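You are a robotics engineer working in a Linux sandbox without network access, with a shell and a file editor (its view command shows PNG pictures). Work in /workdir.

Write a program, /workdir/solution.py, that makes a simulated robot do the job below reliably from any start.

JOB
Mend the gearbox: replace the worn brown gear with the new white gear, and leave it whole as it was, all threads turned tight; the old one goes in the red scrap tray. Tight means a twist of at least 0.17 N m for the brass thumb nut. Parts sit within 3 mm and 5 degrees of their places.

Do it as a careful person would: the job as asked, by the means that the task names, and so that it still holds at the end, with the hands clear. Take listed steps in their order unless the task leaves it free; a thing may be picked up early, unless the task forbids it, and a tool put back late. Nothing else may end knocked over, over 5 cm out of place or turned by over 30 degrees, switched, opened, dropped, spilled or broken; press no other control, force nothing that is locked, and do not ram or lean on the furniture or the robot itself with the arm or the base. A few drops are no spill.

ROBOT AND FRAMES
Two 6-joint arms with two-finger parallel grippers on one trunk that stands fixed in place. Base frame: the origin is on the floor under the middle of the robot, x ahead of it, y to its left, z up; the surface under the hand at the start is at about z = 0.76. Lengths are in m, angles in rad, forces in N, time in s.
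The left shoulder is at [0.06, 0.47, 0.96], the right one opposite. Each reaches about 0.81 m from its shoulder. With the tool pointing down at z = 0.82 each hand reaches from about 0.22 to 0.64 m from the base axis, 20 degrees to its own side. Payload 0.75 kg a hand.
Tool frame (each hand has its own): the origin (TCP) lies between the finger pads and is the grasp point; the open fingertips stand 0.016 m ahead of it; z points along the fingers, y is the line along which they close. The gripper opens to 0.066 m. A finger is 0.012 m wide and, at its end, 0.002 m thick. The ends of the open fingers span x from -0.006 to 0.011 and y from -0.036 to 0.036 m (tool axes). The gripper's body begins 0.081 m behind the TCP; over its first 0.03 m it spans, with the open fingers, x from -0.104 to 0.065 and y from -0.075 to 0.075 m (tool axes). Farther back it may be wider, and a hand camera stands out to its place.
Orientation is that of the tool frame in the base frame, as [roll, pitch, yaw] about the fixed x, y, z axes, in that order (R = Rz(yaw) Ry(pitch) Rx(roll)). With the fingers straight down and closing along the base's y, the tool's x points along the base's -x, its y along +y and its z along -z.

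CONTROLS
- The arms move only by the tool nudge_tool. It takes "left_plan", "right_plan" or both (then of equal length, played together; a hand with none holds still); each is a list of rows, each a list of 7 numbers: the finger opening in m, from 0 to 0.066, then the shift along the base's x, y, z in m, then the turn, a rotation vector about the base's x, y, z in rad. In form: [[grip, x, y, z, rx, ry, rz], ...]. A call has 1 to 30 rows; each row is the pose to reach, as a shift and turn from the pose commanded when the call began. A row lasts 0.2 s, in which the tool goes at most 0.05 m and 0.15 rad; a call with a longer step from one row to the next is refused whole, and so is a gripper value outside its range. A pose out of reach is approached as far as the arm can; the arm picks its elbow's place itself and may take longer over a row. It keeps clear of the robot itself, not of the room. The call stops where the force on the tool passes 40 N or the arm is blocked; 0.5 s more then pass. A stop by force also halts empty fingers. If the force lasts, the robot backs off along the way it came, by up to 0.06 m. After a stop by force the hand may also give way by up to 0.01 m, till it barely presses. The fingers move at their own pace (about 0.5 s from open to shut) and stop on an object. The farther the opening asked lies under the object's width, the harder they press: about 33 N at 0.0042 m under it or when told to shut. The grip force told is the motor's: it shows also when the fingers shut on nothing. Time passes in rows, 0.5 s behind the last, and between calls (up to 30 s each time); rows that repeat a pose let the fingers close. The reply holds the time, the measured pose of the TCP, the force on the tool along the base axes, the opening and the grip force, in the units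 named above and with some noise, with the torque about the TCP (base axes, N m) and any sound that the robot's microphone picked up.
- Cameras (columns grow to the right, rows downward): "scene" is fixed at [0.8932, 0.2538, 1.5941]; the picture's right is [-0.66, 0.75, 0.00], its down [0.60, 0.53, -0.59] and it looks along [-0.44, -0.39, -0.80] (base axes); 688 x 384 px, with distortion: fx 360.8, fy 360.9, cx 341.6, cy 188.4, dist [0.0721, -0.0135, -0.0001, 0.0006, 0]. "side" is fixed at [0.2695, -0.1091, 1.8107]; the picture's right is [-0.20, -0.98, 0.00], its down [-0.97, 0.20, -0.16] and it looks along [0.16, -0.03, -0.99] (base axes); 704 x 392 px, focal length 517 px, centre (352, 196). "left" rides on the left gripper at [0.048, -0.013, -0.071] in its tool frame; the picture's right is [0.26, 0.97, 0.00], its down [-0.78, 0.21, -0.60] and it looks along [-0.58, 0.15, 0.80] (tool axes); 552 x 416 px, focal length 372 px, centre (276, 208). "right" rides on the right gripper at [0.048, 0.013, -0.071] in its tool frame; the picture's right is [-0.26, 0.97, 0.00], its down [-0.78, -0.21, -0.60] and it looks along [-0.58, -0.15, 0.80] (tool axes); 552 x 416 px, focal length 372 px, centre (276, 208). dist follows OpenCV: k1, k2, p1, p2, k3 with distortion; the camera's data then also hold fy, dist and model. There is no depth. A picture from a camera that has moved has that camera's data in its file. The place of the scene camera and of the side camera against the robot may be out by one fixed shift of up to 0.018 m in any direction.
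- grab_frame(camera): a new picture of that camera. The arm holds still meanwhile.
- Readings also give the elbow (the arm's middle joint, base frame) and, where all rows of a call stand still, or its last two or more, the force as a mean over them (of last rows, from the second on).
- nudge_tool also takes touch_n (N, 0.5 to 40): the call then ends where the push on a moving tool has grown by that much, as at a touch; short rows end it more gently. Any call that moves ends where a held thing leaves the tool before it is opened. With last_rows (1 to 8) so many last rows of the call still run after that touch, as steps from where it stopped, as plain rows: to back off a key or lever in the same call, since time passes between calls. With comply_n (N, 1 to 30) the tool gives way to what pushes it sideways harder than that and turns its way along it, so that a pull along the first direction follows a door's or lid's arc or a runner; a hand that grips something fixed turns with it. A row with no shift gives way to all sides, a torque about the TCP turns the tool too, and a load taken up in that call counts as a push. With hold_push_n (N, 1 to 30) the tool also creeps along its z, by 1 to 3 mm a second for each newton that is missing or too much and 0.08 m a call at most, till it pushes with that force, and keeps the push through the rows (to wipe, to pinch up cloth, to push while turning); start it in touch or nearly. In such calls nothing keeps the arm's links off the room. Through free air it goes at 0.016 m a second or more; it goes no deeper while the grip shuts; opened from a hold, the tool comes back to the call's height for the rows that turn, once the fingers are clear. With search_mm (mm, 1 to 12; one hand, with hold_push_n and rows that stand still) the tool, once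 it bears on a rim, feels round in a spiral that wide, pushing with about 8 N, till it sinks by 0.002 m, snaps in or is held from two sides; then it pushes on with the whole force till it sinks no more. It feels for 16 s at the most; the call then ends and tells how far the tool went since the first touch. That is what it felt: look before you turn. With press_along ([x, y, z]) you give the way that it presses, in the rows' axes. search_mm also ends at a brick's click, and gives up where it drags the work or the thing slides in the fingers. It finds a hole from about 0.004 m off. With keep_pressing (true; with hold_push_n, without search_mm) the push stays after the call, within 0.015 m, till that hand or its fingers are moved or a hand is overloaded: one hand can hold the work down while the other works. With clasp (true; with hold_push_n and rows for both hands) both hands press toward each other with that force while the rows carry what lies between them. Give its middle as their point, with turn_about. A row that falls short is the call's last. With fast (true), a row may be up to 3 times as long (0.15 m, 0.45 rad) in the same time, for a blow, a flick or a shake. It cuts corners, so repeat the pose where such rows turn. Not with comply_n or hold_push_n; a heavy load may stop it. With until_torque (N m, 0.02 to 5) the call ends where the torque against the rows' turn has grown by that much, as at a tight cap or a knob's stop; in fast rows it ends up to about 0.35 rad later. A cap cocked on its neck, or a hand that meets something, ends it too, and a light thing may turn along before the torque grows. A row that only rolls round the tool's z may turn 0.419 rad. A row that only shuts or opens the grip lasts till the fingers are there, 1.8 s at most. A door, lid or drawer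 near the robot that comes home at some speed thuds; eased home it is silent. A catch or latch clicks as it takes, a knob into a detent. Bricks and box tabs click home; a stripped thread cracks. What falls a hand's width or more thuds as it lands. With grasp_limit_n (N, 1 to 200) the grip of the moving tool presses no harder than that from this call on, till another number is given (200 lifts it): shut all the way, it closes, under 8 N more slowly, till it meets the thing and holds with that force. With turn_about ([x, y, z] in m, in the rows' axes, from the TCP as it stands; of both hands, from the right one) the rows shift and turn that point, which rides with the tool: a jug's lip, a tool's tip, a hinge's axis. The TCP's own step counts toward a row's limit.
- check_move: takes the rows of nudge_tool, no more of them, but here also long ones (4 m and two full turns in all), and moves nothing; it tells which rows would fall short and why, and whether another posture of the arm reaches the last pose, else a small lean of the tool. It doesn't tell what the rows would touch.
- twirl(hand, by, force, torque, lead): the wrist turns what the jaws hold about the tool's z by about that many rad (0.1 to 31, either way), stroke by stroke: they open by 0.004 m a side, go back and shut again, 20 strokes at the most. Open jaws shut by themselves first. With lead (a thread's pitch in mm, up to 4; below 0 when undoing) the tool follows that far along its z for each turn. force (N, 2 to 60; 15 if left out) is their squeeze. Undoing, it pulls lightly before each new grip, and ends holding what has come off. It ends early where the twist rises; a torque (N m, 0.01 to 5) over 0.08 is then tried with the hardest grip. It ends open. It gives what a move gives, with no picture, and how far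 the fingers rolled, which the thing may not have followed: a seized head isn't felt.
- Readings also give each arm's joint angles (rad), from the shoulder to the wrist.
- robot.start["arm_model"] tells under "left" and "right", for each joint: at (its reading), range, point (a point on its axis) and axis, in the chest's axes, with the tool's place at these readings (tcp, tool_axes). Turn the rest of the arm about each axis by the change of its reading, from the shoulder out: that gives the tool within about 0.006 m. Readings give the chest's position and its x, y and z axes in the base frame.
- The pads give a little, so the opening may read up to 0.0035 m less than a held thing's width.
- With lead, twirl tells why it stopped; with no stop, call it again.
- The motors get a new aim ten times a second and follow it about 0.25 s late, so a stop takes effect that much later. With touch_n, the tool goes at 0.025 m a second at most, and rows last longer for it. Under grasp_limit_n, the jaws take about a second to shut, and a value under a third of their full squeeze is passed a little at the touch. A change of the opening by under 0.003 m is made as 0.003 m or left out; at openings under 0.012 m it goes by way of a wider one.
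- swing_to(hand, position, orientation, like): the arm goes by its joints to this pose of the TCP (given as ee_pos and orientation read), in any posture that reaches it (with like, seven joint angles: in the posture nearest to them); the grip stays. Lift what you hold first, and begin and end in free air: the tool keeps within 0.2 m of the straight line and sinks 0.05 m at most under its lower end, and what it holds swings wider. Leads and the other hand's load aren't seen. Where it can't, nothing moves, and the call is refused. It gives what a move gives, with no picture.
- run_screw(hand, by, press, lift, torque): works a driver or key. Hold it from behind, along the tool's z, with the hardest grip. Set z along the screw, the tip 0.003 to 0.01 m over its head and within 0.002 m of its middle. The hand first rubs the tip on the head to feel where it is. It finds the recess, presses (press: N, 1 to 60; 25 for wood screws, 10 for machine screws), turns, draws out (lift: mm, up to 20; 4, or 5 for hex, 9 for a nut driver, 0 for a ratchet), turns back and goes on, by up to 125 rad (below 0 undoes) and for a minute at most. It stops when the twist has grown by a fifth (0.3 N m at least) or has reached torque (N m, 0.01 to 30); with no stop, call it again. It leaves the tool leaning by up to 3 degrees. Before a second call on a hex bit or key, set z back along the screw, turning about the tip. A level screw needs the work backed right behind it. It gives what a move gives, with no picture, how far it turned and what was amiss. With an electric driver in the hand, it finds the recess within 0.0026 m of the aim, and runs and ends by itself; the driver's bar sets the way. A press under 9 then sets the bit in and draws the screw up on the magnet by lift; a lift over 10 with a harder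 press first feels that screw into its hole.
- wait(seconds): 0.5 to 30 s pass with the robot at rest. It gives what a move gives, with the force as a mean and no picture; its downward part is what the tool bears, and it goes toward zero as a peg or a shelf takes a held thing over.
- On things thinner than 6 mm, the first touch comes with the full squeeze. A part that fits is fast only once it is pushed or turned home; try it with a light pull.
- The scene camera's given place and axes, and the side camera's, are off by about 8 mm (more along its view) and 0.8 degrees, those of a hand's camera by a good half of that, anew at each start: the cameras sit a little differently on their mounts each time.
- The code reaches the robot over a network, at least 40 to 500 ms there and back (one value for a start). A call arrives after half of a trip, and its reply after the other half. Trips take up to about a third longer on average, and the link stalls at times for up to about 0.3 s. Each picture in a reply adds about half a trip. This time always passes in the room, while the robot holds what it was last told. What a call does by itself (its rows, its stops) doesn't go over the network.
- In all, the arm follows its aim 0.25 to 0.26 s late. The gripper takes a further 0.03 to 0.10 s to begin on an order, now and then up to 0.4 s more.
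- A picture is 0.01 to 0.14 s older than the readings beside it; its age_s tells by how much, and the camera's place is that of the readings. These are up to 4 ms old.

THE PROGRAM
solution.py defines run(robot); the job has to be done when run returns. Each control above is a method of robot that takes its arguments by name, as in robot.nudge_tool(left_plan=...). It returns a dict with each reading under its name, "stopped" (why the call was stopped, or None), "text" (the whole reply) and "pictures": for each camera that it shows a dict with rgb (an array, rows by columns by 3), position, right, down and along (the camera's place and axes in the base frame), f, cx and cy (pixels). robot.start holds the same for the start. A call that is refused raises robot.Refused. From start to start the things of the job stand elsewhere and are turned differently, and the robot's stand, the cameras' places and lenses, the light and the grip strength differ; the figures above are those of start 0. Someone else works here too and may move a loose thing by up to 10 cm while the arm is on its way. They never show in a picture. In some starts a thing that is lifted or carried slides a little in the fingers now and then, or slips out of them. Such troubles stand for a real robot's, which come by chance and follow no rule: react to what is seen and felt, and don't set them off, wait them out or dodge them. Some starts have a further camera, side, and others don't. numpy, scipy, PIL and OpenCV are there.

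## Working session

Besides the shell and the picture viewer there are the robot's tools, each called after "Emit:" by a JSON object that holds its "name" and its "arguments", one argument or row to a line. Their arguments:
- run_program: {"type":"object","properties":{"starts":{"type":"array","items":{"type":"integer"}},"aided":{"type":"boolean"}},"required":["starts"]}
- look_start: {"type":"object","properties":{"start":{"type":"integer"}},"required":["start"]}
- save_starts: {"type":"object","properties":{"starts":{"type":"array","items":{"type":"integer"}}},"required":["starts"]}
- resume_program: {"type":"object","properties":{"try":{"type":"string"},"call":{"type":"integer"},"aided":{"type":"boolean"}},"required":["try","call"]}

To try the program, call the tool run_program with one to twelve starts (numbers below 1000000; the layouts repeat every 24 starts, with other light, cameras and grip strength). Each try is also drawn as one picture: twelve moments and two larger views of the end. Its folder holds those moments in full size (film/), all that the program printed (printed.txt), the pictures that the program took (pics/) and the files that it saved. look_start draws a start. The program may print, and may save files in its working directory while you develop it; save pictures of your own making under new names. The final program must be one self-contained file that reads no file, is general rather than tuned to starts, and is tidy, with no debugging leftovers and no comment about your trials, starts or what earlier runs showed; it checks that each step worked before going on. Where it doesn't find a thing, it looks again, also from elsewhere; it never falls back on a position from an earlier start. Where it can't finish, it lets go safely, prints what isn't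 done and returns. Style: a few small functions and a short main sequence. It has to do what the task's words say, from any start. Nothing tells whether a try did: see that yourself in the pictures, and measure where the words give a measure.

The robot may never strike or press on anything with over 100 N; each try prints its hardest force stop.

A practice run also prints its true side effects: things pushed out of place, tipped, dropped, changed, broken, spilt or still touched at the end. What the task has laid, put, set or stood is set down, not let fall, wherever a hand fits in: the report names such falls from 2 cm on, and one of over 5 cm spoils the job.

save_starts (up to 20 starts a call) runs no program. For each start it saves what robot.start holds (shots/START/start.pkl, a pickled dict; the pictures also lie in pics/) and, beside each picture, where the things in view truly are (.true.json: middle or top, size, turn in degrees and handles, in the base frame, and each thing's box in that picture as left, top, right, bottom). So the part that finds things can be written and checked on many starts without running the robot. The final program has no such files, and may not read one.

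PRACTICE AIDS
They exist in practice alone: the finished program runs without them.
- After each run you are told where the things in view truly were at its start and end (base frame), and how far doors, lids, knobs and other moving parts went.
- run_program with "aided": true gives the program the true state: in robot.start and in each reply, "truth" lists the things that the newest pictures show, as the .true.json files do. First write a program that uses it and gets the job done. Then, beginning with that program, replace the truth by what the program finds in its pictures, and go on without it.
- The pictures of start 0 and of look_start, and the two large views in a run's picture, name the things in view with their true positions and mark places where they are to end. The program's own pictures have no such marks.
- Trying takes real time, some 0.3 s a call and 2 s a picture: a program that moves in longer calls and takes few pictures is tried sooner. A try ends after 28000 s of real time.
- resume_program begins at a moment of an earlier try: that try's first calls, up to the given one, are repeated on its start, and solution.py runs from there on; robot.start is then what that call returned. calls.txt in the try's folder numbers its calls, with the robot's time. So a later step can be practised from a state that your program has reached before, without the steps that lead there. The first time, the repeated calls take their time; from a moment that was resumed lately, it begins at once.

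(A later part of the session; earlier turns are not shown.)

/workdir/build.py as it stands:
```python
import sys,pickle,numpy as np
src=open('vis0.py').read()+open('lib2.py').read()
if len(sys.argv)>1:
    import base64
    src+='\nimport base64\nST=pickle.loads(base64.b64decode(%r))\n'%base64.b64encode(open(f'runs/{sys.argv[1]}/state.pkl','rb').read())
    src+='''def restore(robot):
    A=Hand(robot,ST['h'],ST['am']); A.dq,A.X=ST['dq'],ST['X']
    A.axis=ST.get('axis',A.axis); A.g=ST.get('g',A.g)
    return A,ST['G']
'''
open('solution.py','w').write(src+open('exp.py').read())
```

```bash
cd /workdir && ls && wc -l vis0.py lib2.py exp.py build.py && cat vis0.py
```

```text
build.py
exp.py
lib0.py
lib1.py
lib2.py
mont.py
pics
plot.py
runs
shots
solution.py
start0
v
vis0.py
  145 vis0.py
  185 lib2.py
   32 exp.py
   11 build.py
  373 total
import numpy as np, cv2
from scipy.spatial.transform import Rotation as Rot
from scipy.ndimage import map_coordinates
def T_(R=np.eye(3),p=(0,0,0)):
    T=np.eye(4); T[:3,:3]=R; T[:3,3]=p; return T
inv=np.linalg.inv
def rv(v): return Rot.from_rotvec(v).as_matrix()
def twist(x): return T_(rv(x[3:]),x[:3])
def untwist(T): return np.r_[T[:3,3],Rot.from_matrix(T[:3,:3]).as_rotvec()]
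def app(T,P): return np.asarray(P)@T[:3,:3].T+T[:3,3]
def camT(pic):
    R=np.array([pic['right'],pic['down'],pic['along']]).T
    return T_(Rot.from_matrix(R).as_matrix(),pic['position'])
def toolT(r,h): return T_(Rot.from_euler('xyz',r[h+'_orientation']).as_matrix(),r[h+'_ee_pos'])
def proj(pic,Pc): return Pc[...,:2]/Pc[...,2:]*pic['f']+[pic['cx']-.5,pic['cy']-.5]
def ray(pic,uv):
    uv=np.asarray(uv,float); d=np.concatenate([(uv-[pic['cx']-.5,pic['cy']-.5])/pic['f'],np.ones(uv.shape[:-1]+(1,))],-1); return d
def seg(a,b,step=0.002):
    a,b=np.array(a,float),np.array(b,float); n=max(2,int(np.linalg.norm(b-a)/step)); t=(np.arange(n)+.5)/n
    return np.hstack([a+np.outer(t,b-a),np.tile((b-a)/np.linalg.norm(b-a),(n,1))])
def poly(pts,step=0.002): return np.vstack([seg(pts[i-1],pts[i],step) for i in range(len(pts))])
def circ(x,y,z,r,n=32):
    a=np.arange(n)*2*np.pi/n; c,s=np.cos(a),np.sin(a); o=np.zeros(n)
    return np.c_[x+r*c,y+r*s,z+o,-s,c,o]
def hidden(eye,P,solids,eps=0.0004):
    D=P-eye; out=np.zeros(len(P),bool)
    with np.errstate(all='ignore'):
      for s in solids:
        if s[0]=='box':
            lo,hi=np.array(s[1])+eps,np.array(s[2])-eps
            a,b=(lo-eye)/D,(hi-eye)/D
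            t0,t1=np.minimum(a,b).max(1),np.maximum(a,b).min(1)
        else:
            _,x,y,r,z0,z1=s; r-=eps
            e=eye[:2]-[x,y]; A=(D[:,:2]**2).sum(1); B=D[:,:2]@e; q=np.sqrt(B*B-A*(e@e-r*r))
            a,b=(z0+eps-eye[2])/D[:,2],(z1-eps-eye[2])/D[:,2]
            t0,t1=np.maximum((-B-q)/A,np.minimum(a,b)),np.minimum((-B+q)/A,np.maximum(a,b))
        out|=(t0<t1)&(t0<1)&(t1>0)
    return out
def prep(pic):
    if '_im' not in pic: pic['_im']=cv2.GaussianBlur(np.sqrt(pic['rgb'].astype(np.float32)+8),(0,0),0.7)
    return pic['_im']
def uvn(pic,T,E):
    uv=proj(pic,app(T,E[:,:3])); t=proj(pic,app(T,E[:,:3]+1e-4*E[:,3:6]))-uv
    t/=np.linalg.norm(t,axis=1,keepdims=True); return uv,np.c_[t[:,1],-t[:,0]]
def search(pic,uv,n,rng):
    im=prep(pic); s=np.arange(-rng-1,rng+1.01,0.5)
    t=np.c_[-n[:,1],n[:,0]]
    prof=0
    for k in (-1.2,0,1.2):
        q=(uv[:,None]+s[None,:,None]*n[:,None]+k*t[:,None]).astype(np.float32)
        prof=prof+cv2.remap(im,q[...,0],q[...,1],cv2.INTER_LINEAR,borderMode=cv2.BORDER_REPLICATE)/3
    g=np.linalg.norm(prof[:,2:]-prof[:,:-2],axis=2); s=s[1:-1]
    pk=(g[:,1:-1]>=g[:,:-2])&(g[:,1:-1]>g[:,2:])
    sc=np.minimum(g[:,1:-1],1.2)*pk*np.exp(-.5*(s[1:-1]/rng)**2*1.5)
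    i=sc.argmax(1)+1; r=np.arange(len(i)); a,b,c=g[r,i-1],g[r,i],g[r,i+1]
    off=s[i]+0.5*np.clip(0.5*(a-c)/np.minimum(a-2*b+c,-1e-6),-1,1)
    return off,b*(sc.max(1)>0)
def visible(pic,T,E,solids,mask=None):
    eye=inv(T)[:3,3]; Pc=app(T,E[:,:3]); uv=proj(pic,Pc); H,W=pic['rgb'].shape[:2]
    ok=(Pc[:,2]>0.02)&(uv>3).all(1)&(uv<[W-4,H-4]).all(1)&~hidden(eye,E[:,:3],solids)
    if mask is not None:
        ij=np.clip(uv.round().astype(int),0,[W-1,H-1]); ok&=~mask[ij[:,1],ij[:,0]]
    return ok
def fit(pic,T,E,solids,mask=None,ranges=(12,8,5,3,2,2),sig=(0.005,0.05)):
    T0=T.copy()
    for rng in ranges:
        ok=visible(pic,T,E,solids,mask); Ev=E[ok]
        uv,n=uvn(pic,T,Ev); off,g=search(pic,uv,n,rng); tgt=uv+off[:,None]*n; w0=np.clip((g-0.12)/0.4,0,1)
        for it in range(4):
            res=lambda x:((proj(pic,app(T@twist(x),Ev[:,:3]))-tgt)*n).sum(1)
            r=res(np.zeros(6)); J=np.array([(res(np.eye(6)[k]*1e-5)-r)/1e-5 for k in range(6)]).T
            c=max(0.6,rng/(1.5+it)); w=w0/(1+(r/c)**2)**2/c**2
            Pw=np.diag(1/np.repeat(sig,3)**2)
            dx=-np.linalg.solve(J.T@(J*w[:,None])+Pw,J.T@(w*r)+Pw@untwist(inv(T0)@T))
            T=T@twist(dx)
    r=res(np.zeros(6))
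    return T,dict(ok=ok,tgt=tgt,n=n,r=r,w=w0,inl=((abs(r)<0.8)&(w0>0.3)).mean())
def shift_search(pic,T,E,solids,mask=None,rng=50):
    im=prep(pic); gx=cv2.Sobel(im,-1,1,0)/8; gy=cv2.Sobel(im,-1,0,1)/8
    ok=visible(pic,T,E,solids); uv,n=uvn(pic,T,E[ok]); H,W=im.shape[:2]
    maps=[]
    for k in range(8):
        a=k*np.pi/8; g=np.minimum(np.linalg.norm(gx*np.cos(a)+gy*np.sin(a),axis=2),0.6)-0.7*np.minimum(np.linalg.norm(-gx*np.sin(a)+gy*np.cos(a),axis=2),0.6)
        g=np.maximum(g,0)
        if mask is not None: g[mask]=0
        maps.append(np.pad(cv2.GaussianBlur(cv2.dilate(g,np.ones((5,5))),(0,0),2),rng))
    b=np.round(np.arctan2(n[:,1],n[:,0])/(np.pi/8)).astype(int)%8; S=0
    for (u,v),k in zip(uv.round().astype(int),b): S=S+maps[k][v:v+2*rng+1,u:u+2*rng+1]
    dv,du=np.array(np.unravel_index(S.argmax(),S.shape))-rng
    z=app(T,E[ok,:3])[:,2].mean()
    return T_(p=[du*z/pic['f'],dv*z/pic['f'],0])@T
def draw(pic,T,E,solids,mask=None,sc=3,im=None,col=(0,255,0)):
    if im is None: im=cv2.resize(pic['rgb'][:,:,::-1],None,fx=sc,fy=sc,interpolation=cv2.INTER_CUBIC)
    ok=visible(pic,T,E,solids,mask)
    for u in proj(pic,app(T,E[ok,:3])): cv2.circle(im,tuple((((u+.5)*sc-.5)*16).astype(int)),20,col,-1,cv2.LINE_AA,4)
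    return im
def darkmask(pic):
    g=cv2.GaussianBlur(pic['rgb'],(0,0),1).astype(int); m=((g.max(2)<60)&(g.max(2)-g.min(2)<22)).astype(np.uint8)
    m=cv2.morphologyEx(m,cv2.MORPH_OPEN,np.ones((7,7)))
    n,l=cv2.connectedComponents(m); keep=set(l[-5])|set(l[200:,3])|set(l[200:,-4]); keep.discard(0)
    return cv2.dilate(np.isin(l,list(keep)).astype(np.uint8),np.ones((11,11)))>0
def bundle(L,model,par,free,iters=3,rng=(4,3,2),verbose=True,sig=(0.01,0.1)):
    """L: entries with pic,T,mask. model(par,e)->E,S with a fixed number of samples"""
    for it in range(iters):
        H=np.zeros((len(free),)*2); b=np.zeros(len(free)); tot=[]
        for e in L:
            pic=e['pic']; E,S=model(par,e)
            T,info=fit(pic,e['T'],E,S,e['mask'],rng,sig=sig); e['T']=T; e['inl']=info['inl']
            ok,tgt,n,r=info['ok'],info['tgt'],info['n'],info['r']
            res=lambda T,E:((proj(pic,app(T,E[ok,:3]))-tgt)*n).sum(1)
            Jx=np.array([(res(T@twist(np.eye(6)[k]*1e-5),E)-r)/1e-5 for k in range(6)]).T
            Jp=np.array([(res(T,model({**par,k:par[k]+1e-6},e)[0])-r)/1e-6 for k in free]).T
            w=info['w']/(1+(r/(1.5 if it<iters-2 else .7))**2)**2
            A=Jx.T@(Jx*w[:,None])+np.eye(6)*1e-3; B=Jx.T@(Jp*w[:,None]); K=B.T@inv(A)
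            H+=Jp.T@(Jp*w[:,None])-K@B; b+=Jp.T@(w*r)-K@(Jx.T@(w*r)); tot.append(info['inl'])
        d=-np.linalg.solve(H+np.eye(len(free))*1e4,b)
        for k,x in zip(free,d): par[k]+=x
        if verbose: print(f'{np.mean(tot):.3f}',{k:round(float(par[k])*1000,2) for k in free})
    return par
def segn(a,b,n):
    a,b=np.array(a,float),np.array(b,float); t=(np.arange(n)+.5)/n
    return np.hstack([a+np.outer(t,b-a),np.tile((b-a)/np.linalg.norm(b-a),(n,1))])
def rect(x0,x1,y0,y1,z,nx,ny):
    return np.vstack([segn((x0,y0,z),(x1,y0,z),nx),segn((x1,y0,z),(x1,y1,z),ny),segn((x1,y1,z),(x0,y1,z),nx),segn((x0,y1,z),(x0,y0,z),ny)])
def sil(eye,x,y,r,z0,z1,n=6):
    e=eye[:2]-[x,y]; d=np.linalg.norm(e); a0=np.arctan2(e[1],e[0]); da=np.arccos(min(r/d,1))
    return np.vstack([segn((x+r*np.cos(a),y+r*np.sin(a),z0),(x+r*np.cos(a),y+r*np.sin(a),z1),n) for a in (a0+da,a0-da)])
def fk(am,q,jac=False):
    T=np.eye(4); ax=[]
    for j in (0,1,3,4,5,6):
        a=np.array(am['axis'][j]); a/=np.linalg.norm(a); p=np.array(am['point'][j]); R=rv(a*(q[j]-am['at'][j]))
        ax.append((T[:3,:3]@a,app(T,p)))
        T=T@T_(R,p-R@p)
    T=T@T_(Rot.from_matrix(np.array(am['tool_axes']).T).as_matrix(),am['tcp'])
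    J=np.array([np.r_[np.cross(a,T[:3,3]-p),a] for a,p in ax]).T
    T=T_(p=[0,0,0.96])@T
    return (T,J) if jac else T
def gap(A,B): return np.r_[B[:3,3]-A[:3,3],Rot.from_matrix(B[:3,:3]@A[:3,:3].T).as_rotvec()]
def ik(am,T,q):
    q=np.array(q,float)
    for _ in range(60):
        A,J=fk(am,q,True); d=np.linalg.solve(J.T@J+1e-5*np.eye(6),J.T@gap(A,T)); q+=np.insert(d*min(1,.2/max(abs(d).max(),1e-9)),2,0)
        if abs(d).max()<1e-5: break
    return q
```

```bash
cd /workdir && cat lib2.py && cat exp.py && cat build.py
```

```text
import pickle
from scipy.optimize import least_squares
np.set_printoptions(precision=2,suppress=True,linewidth=170)
DOWN=np.diag([-1.,1,-1])
LOG=[]
def Rz(a): return rv([0,0,a])
def thing(r,name): return [t for t in r['truth'] if t['name']==name and 'centre' in t]
PLAY=np.array([0.011,0.034,0.03,0.006,-0.009,0.012])
def up(T,dz): return T_(p=[0,0,dz])@T
def fingers(w):
    E=[]
    for s in(1,-1):
        P=lambda x,y,z:(x,s*(w/2+y),z)
        E+=[segn(P(.0005,-.00007,.0172),P(.008,.00008,.0175),8),segn(P(.010,.00413,.012),P(.0191,.0249,-.035),30),segn(P(-.00278,.00046,.012),P(-.020,.0052,-.035),30)]
    return np.vstack(E)
def box_model(T,parts):
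    eye=inv(T)[:3,3]; a,b=0.0576,0.02805
    E=[rect(-.0754,.186,-.0443,.0758,-.079,60,30)]; S=[('box',(0.09,-0.03,-0.08),(0.2,0.06,0.03))]
    if 'cover' in parts:
        E+=[rect(-a,a,-b,b,0,50,25),rect(-a,a,-b,b,-.042,30,15),circ(.008,0,0,.00355,12),segn((-.0308,-.00194,.0005),(-.0308,.00194,.0005),2)]
        for s in(1,-1): E+=[segn((-.0308,s*.00194,.0005),(-.0128,s*.00194,.0005),8),segn((-.0128,s*.00194,.0005),(-.0128,s*.0067,.0005),2),segn((-.0128,s*.0067,.0005),(-.0012,0,.0005),6)]
        S+=[('box',(-a,-b,-.042),(a,b,0))]
    else:
        E+=[rect(-.0575,.0575,-.028,.028,-.030,50,25),rect(-.0555,.0555,-.026,.026,-.030,50,25),rect(-a,a,-b,b,-.042,30,15),circ(-.0213,0,-.029,.0023,8)]
        S+=[('box',(-a,-b,-.042),(a,b,-.038))]+[('box',(-a,s*.027-.001,-.042),(a,s*.027+.001,-.030)) for s in(1,-1)]+[('box',(s*.0566-.001,-b,-.042),(s*.0566+.001,b,-.030)) for s in(1,-1)]
    for x,r,top,on in ((.008,.003,.03,'knob'),(.046,.00285,.012,('nut',1)),(-.046,.00285,.012,('nut',-1))):
        if on not in parts: E+=[sil(eye,x,0,r,-.037,top-.002,24),circ(x,0,top,.002,10)]; S+=[('cyl',x,0,r,-.04,top-.001)]
    if 'gear' in parts: S+=[('cyl',.008,0,.008,-.03,-.017),('cyl',.008,0,.0175,-.038,-.029)]
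    if 'collar' in parts: S+=[('cyl',.008,0,.01,-.017,-.005)]
    for s in(1,-1):
        if ('nut',s) in parts: E+=[circ(s*.046,0,.0192,.01245,40),circ(s*.046,0,.0192,.00307,12)]; S+=[('cyl',s*.046,0,.0128,0,.018)]
    if 'knob' in parts:
        E+=[sil(eye,.008,0,.01075,.033,.041,4),sil(eye,.008,0,.003,.004,.016,4),sil(eye,.008,0,.007,.02,.028,4)]
        S+=[('cyl',0.008,0,0.011,0.03,0.045),('cyl',0.008,0,0.007,0.018,0.03)]
    return np.vstack(E),S
def lathe(T,secs,bore):
    eye=inv(T)[:3,3]; E=[circ(0,0,secs[-1][2],bore,14)] if bore else []
    for r,z0,z1 in secs: n=int(r*3200); E+=[circ(0,0,z0,r,n),circ(0,0,z1,r,n),sil(eye,0,0,r,z0,z1,4)]
    return np.vstack(E),[('cyl',0,0,r,z0,z1) for r,z0,z1 in secs]
NUT=([(.006,0,.009),(.01245,.009,.0192)],.00307)
class Hand:
    def __init__(s,robot,h,am=None):
        s.robot=robot; s.h=h; s.r=robot.start; s.am=am or robot.start['arm_model'][h]; s.g=min(.066,s.r[h+'_gripper_width'])
        s.shoulder=np.array(s.am['point'][1])+[0,0,0.96]; s.dq=np.zeros(7); s.axis=np.array([0,0,-1.]); k=1 if h=='left' else -1
        s.Xn=s.X=T_(Rot.from_matrix([[.2561*k,-.776,-.5763],[.9666,.2047*k,.1539*k],[-.0014*k,-.5965,.8026]]).as_matrix(),[.0485,-.0125*k,-.0709])
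    @property
    def T(s): return fk(s.am,s.q+s.dq)@inv(fk(s.am,s.q))@toolT(s.r,s.h)
    @property
    def q(s): return np.array(s.r[s.h+'_joint angles'])
    @property
    def w(s): return s.r[s.h+'_gripper_width']
    @property
    def F(s): return np.array(s.r[s.h+'_force'])
    def send(s,rows,**kw):
        s.r=s.robot.nudge_tool(**{s.h+'_plan':[[float(s.g)]+[float(x) for x in r] for r in rows]},**kw)
        if s.r['stopped']: print('   stopped:',s.r['stopped'][:110])
        s.axis=rv(np.array(rows[-1])[3:])@s.axis
        return s.r
    def ramp(s,a,b,step=0.03,turn=0.13):
        a,b=np.array(a,float),np.array(b,float)
        n=int(max(1,np.ceil(np.linalg.norm((b-a)[:3])/step),np.ceil(np.linalg.norm((b-a)[3:])/turn)))
        return [a+(b-a)*k/n for k in range(1,n+1)]
    def delta(s,T): return gap(toolT(s.r,s.h),fk(s.am,ik(s.am,T,s.q)-s.dq))
    def go(s,T,step=0.03,hold=1,**kw):
        d=s.delta(T); rows=s.ramp(np.zeros(6),d,step)+[d]*hold
        if len(rows)>30: s.send(rows[:26]); return s.go(T,step,hold,**kw)
        return s.send(rows,**kw)
    def lead(s,q,way):
        T,J=fk(s.am,s.q,True); tau=-(J[:3]+np.cross(J[3:].T,-.2*T[:3,2]).T).T@s.F
        r=np.linalg.norm((T[:3,3]-.2*T[:3,2]-s.shoulder)[:2])/.5
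        want=np.array([0,-.7*r,-.15])+np.array([.5,2.1*r,1.2])*way[:3]
        return np.r_[(want-tau[:3])*.0068,0,0,0]
    def line(s,T,step=0.004,hold=2,**kw):
        A=s.T; d=gap(A,T); q=ik(s.am,T,s.q)-s.dq; way=np.clip(np.delete(q-s.q,2)/.008,-1,1); J=fk(s.am,s.q,True)[1]
        a=J@s.lead(q,way); b=a+s.delta(T)
        return s.send(s.ramp(np.zeros(6),a)+s.ramp(a,b,step)+[b]*hold,**kw)
    def relax(s):
        a=fk(s.am,s.q,True)[1]@s.lead(s.q,np.zeros(6)); return s.send([a,a,a])
    def fine(s,T,first=False):
        d=s.delta(T); q=ik(s.am,T,s.q); J=fk(s.am,q,True)[1]; rest=J@[.004,0,0,.002,0,.004]
        d=d+(J@s.lead(q,np.ones(6)) if first else rest); b=d-J@PLAY
        return s.send(s.ramp(np.zeros(6),b)+[b]+s.ramp(b,d,0.008)+[d]*2+[d-rest]*2)
    def mask(s):
        m=np.zeros((416,552),np.uint8); pic=dict(f=371.5,cx=276,cy=208)
        for k in (1,-1):
            P=[(x,k*(s.w/2+y),z) for z,xs,ys in ((.0175,(-.001,.009),(0,.002)),(.012,(-.003,.0102),(0,.0042)),(-.055,(-.028,.023),(0,.034))) for x in xs for y in ys]
            cv2.fillConvexPoly(m,cv2.convexHull(proj(pic,app(inv(s.X),P)).round().astype(np.int32)),1)
        m[290:]=1
        return cv2.dilate(m,np.ones((7,7)))>0
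    def part(s,pic,P,shape,coarse=0,sig=(.005,.001),rng=(8,5,3,2,2)):
        C=s.T@s.X; T=inv(C)@P; m=s.mask()
        if coarse: T=shift_search(pic,T,*lathe(T,*shape),m,coarse)
        for r in (rng,(3,2)): T,i=fit(pic,T,*lathe(T,*shape),m,r,sig=sig)
        s.inl=i['inl']; cv2.imwrite(f'fit_{len(LOG):03d}.png',draw(pic,T,*lathe(T,*shape),m,sc=2))
        return C@T
    def swing(s,T):
        q=ik(s.am,T,s.q)-s.dq; C=fk(s.am,q)
        s.r=s.robot.swing_to(hand=s.h,position=C[:3,3].tolist(),orientation=Rot.from_matrix(C[:3,:3]).as_euler('xyz').tolist(),like=q.tolist()); s.axis=C[:3,2]
        if s.r['stopped']: print('   stopped:',s.r['stopped'])
    def roll(s,a,dz=0,step=.4,**kw):
        n=int(np.ceil(abs(a)/step)); d=np.r_[0,0,dz,s.axis*a]
        return s.send([d*k/n for k in range(1,n+1)]+[d],**kw)
    def by(s,d,**kw): return s.go(T_(p=d)@s.T,**kw)
    def grip(s,g,**kw):
        s.g=g; return s.send([np.zeros(6)]*2,**kw)
    def snap(s,tag=''):
        r=s.robot.grab_frame(camera=s.h); pic=r['pictures'][s.h]
        LOG.append(dict(tag=tag,h=s.h,pic=dict(pic),r={k:v for k,v in s.r.items() if k!='pictures'},truth=r.get('truth'),T=s.T,X=s.X,am=s.am))
        pickle.dump(LOG[-1],open(f'log_{len(LOG)-1:03d}.pkl','wb'))
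        s.truth=r.get('truth')
        return pic
    def aim(s,p,dist,yaw=0,lean=0,side=0):
        u=np.array(p)-s.shoulder; a=np.arctan2(u[1],u[0])
        R=Rz(a)@rv([side,-lean,0])@Rz(yaw)@DOWN
        return T_(R,p-R@app(s.X,np.array([0,-.25,1])*dist))
    def see(s,G,parts,tag='',coarse=0,held=None,sig=(.005,.05)):
        pic=s.snap(tag); C=s.T@s.X; T=inv(C)@G; m=s.mask()
        if held is not None:
            E=lathe(inv(s.X)@held[0],*held[1])[0]; k=np.zeros(m.shape,np.uint8); cv2.fillConvexPoly(k,cv2.convexHull(proj(pic,app(inv(s.X)@held[0],E[:,:3])).round().astype(np.int32)),1); m|=cv2.dilate(k,np.ones((9,9)))>0
        if coarse: T=shift_search(pic,T,*box_model(T,parts),m,coarse)
        T,i=fit(pic,T,*box_model(T,parts),m,*([(12,8,5,3,2,2)] if coarse else [(6,4,3,2,2)]),sig=sig)
        cv2.imwrite(f'see_{len(LOG):03d}.png',draw(pic,T,*box_model(T,parts),m,sc=2))
        s.pic,s.TG,s.inl=pic,T,i['inl']
        return C@T
    def fit_fingers(s,pic,X,coarse=False):
        E=fingers(s.w); T=inv(X)
        if coarse: T=shift_search(pic,T,E,[],None,30)
        T,i=fit(pic,T,E,[],None,(8,5,3,2,2),sig=(.004,.01)); i['E']=E[i['ok']]; i['pic']=pic
        return inv(T),i
    def calibrate(s,G,parts):
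        views=[]; fing=[]; X=s.X; c=G[:3,3]
        for k,(dist,yaw,lean,side,w) in enumerate([(.24,0,0.1,0,.066),(.18,0,0,0,.066),(.18,.9,.1,0.1,.05),(.2,1.5,.3,-.15,.066),(.22,0,.4,0.2,.04),(.2,-1.5,.3,.15,.066),(.18,-.9,.1,-.2,.05),(.17,0,0,0,.066)]):
            s.g=w; s.go(s.aim(c,dist,yaw,lean,side),hold=2)
            G=s.see(G,parts,'cal',70 if k<2 else 30)
            X,i=s.fit_fingers(s.pic,X,k==0); fing.append(i)
            views.append((s.q,toolT(s.r,s.h),s.TG)); print('cal',k,round(s.inl,2),round(i['inl'],2),G[:3,3]*1000,X[:3,3]*1000)
            G=s.solve(views,fing,G)
        return G
    def solve(s,views,fing,G):
        yaw=np.arctan2(G[1,0],G[0,0])
        un=lambda x:(np.insert(x[:6],2,0),s.Xn@twist(x[6:12]),T_(Rz(yaw+x[15]),G[:3,3]+x[12:15]))
        def res(x):
            dq,X,Gn=un(x); o=[x[:6]/.03,x[6:9]/.004,x[9:12]/.012,[(Gn[2,3]-.846)/.003]]
            for q,Tr,T in views: o.append(untwist(inv(Gn)@fk(s.am,q+dq)@inv(fk(s.am,q))@Tr@X@T)/[.0004,.0004,.0004,.002,.002,.002])
            for i in fing: o.append(((proj(i['pic'],app(inv(X),i['E'][:,:3]))-i['tgt'])*i['n']).sum(1)*i['w']*(abs(i['r'])<1)/3)
            return np.concatenate(o)
        r=least_squares(res,np.zeros(16),loss='soft_l1',x_scale=.01); s.dq,s.X,G=un(r.x)
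        print('  dq',np.degrees(s.dq),'X',s.X[:3,3]*1000,'G',G[:3,3]*1000,'rms',np.sqrt((r.fun[13:13+6*len(views)]**2).mean()).round(2))
        return G
    def say(s,tag,G=None):
        T=s.T if G is None else inv(G)@s.T
        print(tag,'p',T[:3,3]*1000,'z',np.degrees(T[:2,2]),'F',s.F,'M',np.array(s.r[s.h+'_torque']),'w %.1f'%(s.w*1000),s.r[s.h+'_finger_force'],'t %.0f'%s.r['time'])
def save(A,G,**kw): pickle.dump(dict(dq=A.dq,X=A.X,G=G,axis=A.axis,g=A.g,am=A.am,h=A.h,**kw),open('state.pkl','wb'))
def facing(A,p,yaw=0):
    u=np.array(p)-A.shoulder; return T_(Rz(np.arctan2(u[1],u[0])+yaw)@DOWN,p)
def put(A,xy,z,high=0.96,w=0.045,yaw=0):
    T=facing(A,[*xy,z],yaw); A.go(T_(A.T[:3,:3],[*A.T[:2,3],high])); A.go(up(T,high-z)); A.go(up(T,.025)); A.fine(up(T,.015)); A.say('over')
    A.go(up(T,-.01),step=.004,touch_n=5); A.say('touch %.1f'%(z*1000)); A.snap('put'); T=A.T
    A.grip(w); A.say('open'); A.snap('open'); A.by([0,0,.05]); A.snap('left'); A.go(up(T,high-z))
    return T
def centre(A,N,shape,z,tol=.0012,R=None,first=True,n=6):
    for j in range(n):
        T=facing(A,N[:3,3]+[0,0,z])
        if R is not None: T[:3,:3]=R
        A.fine(T,first=first and j==0)
        N=A.part(A.snap('centre'),N,shape,15); e=(A.T[:3,3]-N[:3,3]-[0,0,z]); print('   centre',j,e*1000,round(A.inl,2))
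        if np.linalg.norm(e[:2])<tol and abs(e[2])<.002: break
    return N
def unscrew(A,G,sx):
    N=G@T_(p=[sx*.046,0,0]); A.g=.036
    A.go(facing(A,N[:3,3]+[0,0,.07])); N=centre(A,N,NUT,.04,.003); N=centre(A,N,NUT,.024,first=False); A.relax()
    for k in range(10):
        A.roll(2.8-A.q[6]); A.grip(0); A.roll(-5.6,.001); z=A.T[2,3]
        if k>=5:
            A.send([[0,0,.007,0,0,0]]+[[0,0,.014,0,0,0]]*3); A.say('pull',G)
            if A.T[2,3]>z+.002: break
            A.send([[0,0,-.007,0,0,0]]+[[0,0,-.014,0,0,0]]*2)
        A.grip(.036); A.roll(-A.q[6]); N=A.part(A.snap('nut'),N,NUT,15); e=A.T[:3,3]-N[:3,3]-[0,0,.024]; print(k,e*1000)
        if np.linalg.norm(e[:2])>.0015 or abs(e[2])>.002: N=centre(A,N,NUT,.024); A.relax()
    A.line(up(A.T,.025)); A.say('off',G)

COLLAR=([(.01,0,.012)],.0033)
GEAR=([(.017,0,.009),(.008,.009,.021)],.0033)
KNOB=([(.007,0,.012),(.01075,.0135,.025)],0)
def level(G): return T_(Rz(np.arctan2(G[1,0],G[0,0])),G[:3,3])
def zs(A): return [(t['name'][:6],t['centre'][2],t['yaw'],t['tilt']) for t in A.truth if t['name'] in('clutch collar','worn brown gear')]
def run(robot):
    A,G=restore(robot); G=level(G); parts={'gear','collar'}
    A.g=.036; A.swing(A.aim(G[:3,3],.17)); G=level(A.see(G,parts,'',50))
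    K=lambda z,dx=0:facing(A,app(G,[.008+dx,0,z]),.5)
    for shape,name,seat,zg,offs in ((COLLAR,'collar',-.017,.0185,(0,.001,.002,.003)),(GEAR,'gear',-.038,.0275,(0,0,0))):
        A.g=.036; A.go(K(.05)); A.fine(K(.03),True); G=level(A.see(G,parts,sig=(.005,.003))); A.say('hover',G)
        for j in range(4):
            A.fine(K(seat+zg),j==0); G=level(A.see(G,parts,sig=(.005,.003))); A.say('at',G); e=gap(A.T,K(seat+zg))
            if np.linalg.norm(e[:2])<.001 and abs(e[2])<.0015: break
        A.grip(0); A.say('grip',G); parts.discard(name); H=inv(A.T)@G@T_(p=[.008,0,seat])
        for k,off in enumerate(offs):
            A.line(K(.04+zg)); A.say('lift',G)
            H=inv(A.T)@A.part(A.snap('held'),A.T@H,shape); print('held',H[:3,3]*1000,A.inl,zs(A))
            for j in range(5):
                T=K(.034,off)
                if name=='gear': T=facing(A,T[:3,3],.5+k*.075)
                T[:3,3]-=T[:3,:3]@H[:3,3]
                A.fine(T,j==0); G=level(A.see(G,parts,held=(H,shape),sig=(.005,.003))); e=app(inv(G)@A.T,H[:3,3])-[.008+off,0,.034]; print('  err',e*1000,round(A.inl,2))
                if np.linalg.norm(e[:2])<.0006: break
            bot=lambda:app(inv(G)@A.T,H[:3,3])*1000
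            A.line(up(A.T,.021-bot()[2]/1000),step=.002); A.say('down',G); print('   bottom',bot())
            if bot()[2]>26:
                A.send([np.zeros(6)]*2,hold_push_n=5,search_mm=5); print(A.r['text'].split(chr(10))[-3:]); A.say('search',G); print('   bottom',bot())
            if name=='gear' or k==len(offs)-1:
                T=A.T; T[:3,3]=K(seat-.004)[:3,3]-T[:3,:3]@H[:3,3]
                A.line(T); A.say('seat',G); print('   bottom',bot()); A.snap('seat'); print(zs(A))
                if bot()[2]>seat*1000+3:
                    for a in (.15,-.3,.15): A.roll(a,step=.05); A.say('wiggle',G)
                    A.snap('seat'); print(zs(A))
        if name=='collar': A.line(K(.04+zg)); put(A,(.33,-.60),.76+zg,.93)
    save(A,G)
import sys,pickle,numpy as np
src=open('vis0.py').read()+open('lib2.py').read()
if len(sys.argv)>1:
    import base64
    src+='\nimport base64\nST=pickle.loads(base64.b64decode(%r))\n'%base64.b64encode(open(f'runs/{sys.argv[1]}/state.pkl','rb').read())
    src+='''def restore(robot):
    A=Hand(robot,ST['h'],ST['am']); A.dq,A.X=ST['dq'],ST['X']
    A.axis=ST.get('axis',A.axis); A.g=ST.get('g',A.g)
    return A,ST['G']
'''
open('solution.py','w').write(src+open('exp.py').read())
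```

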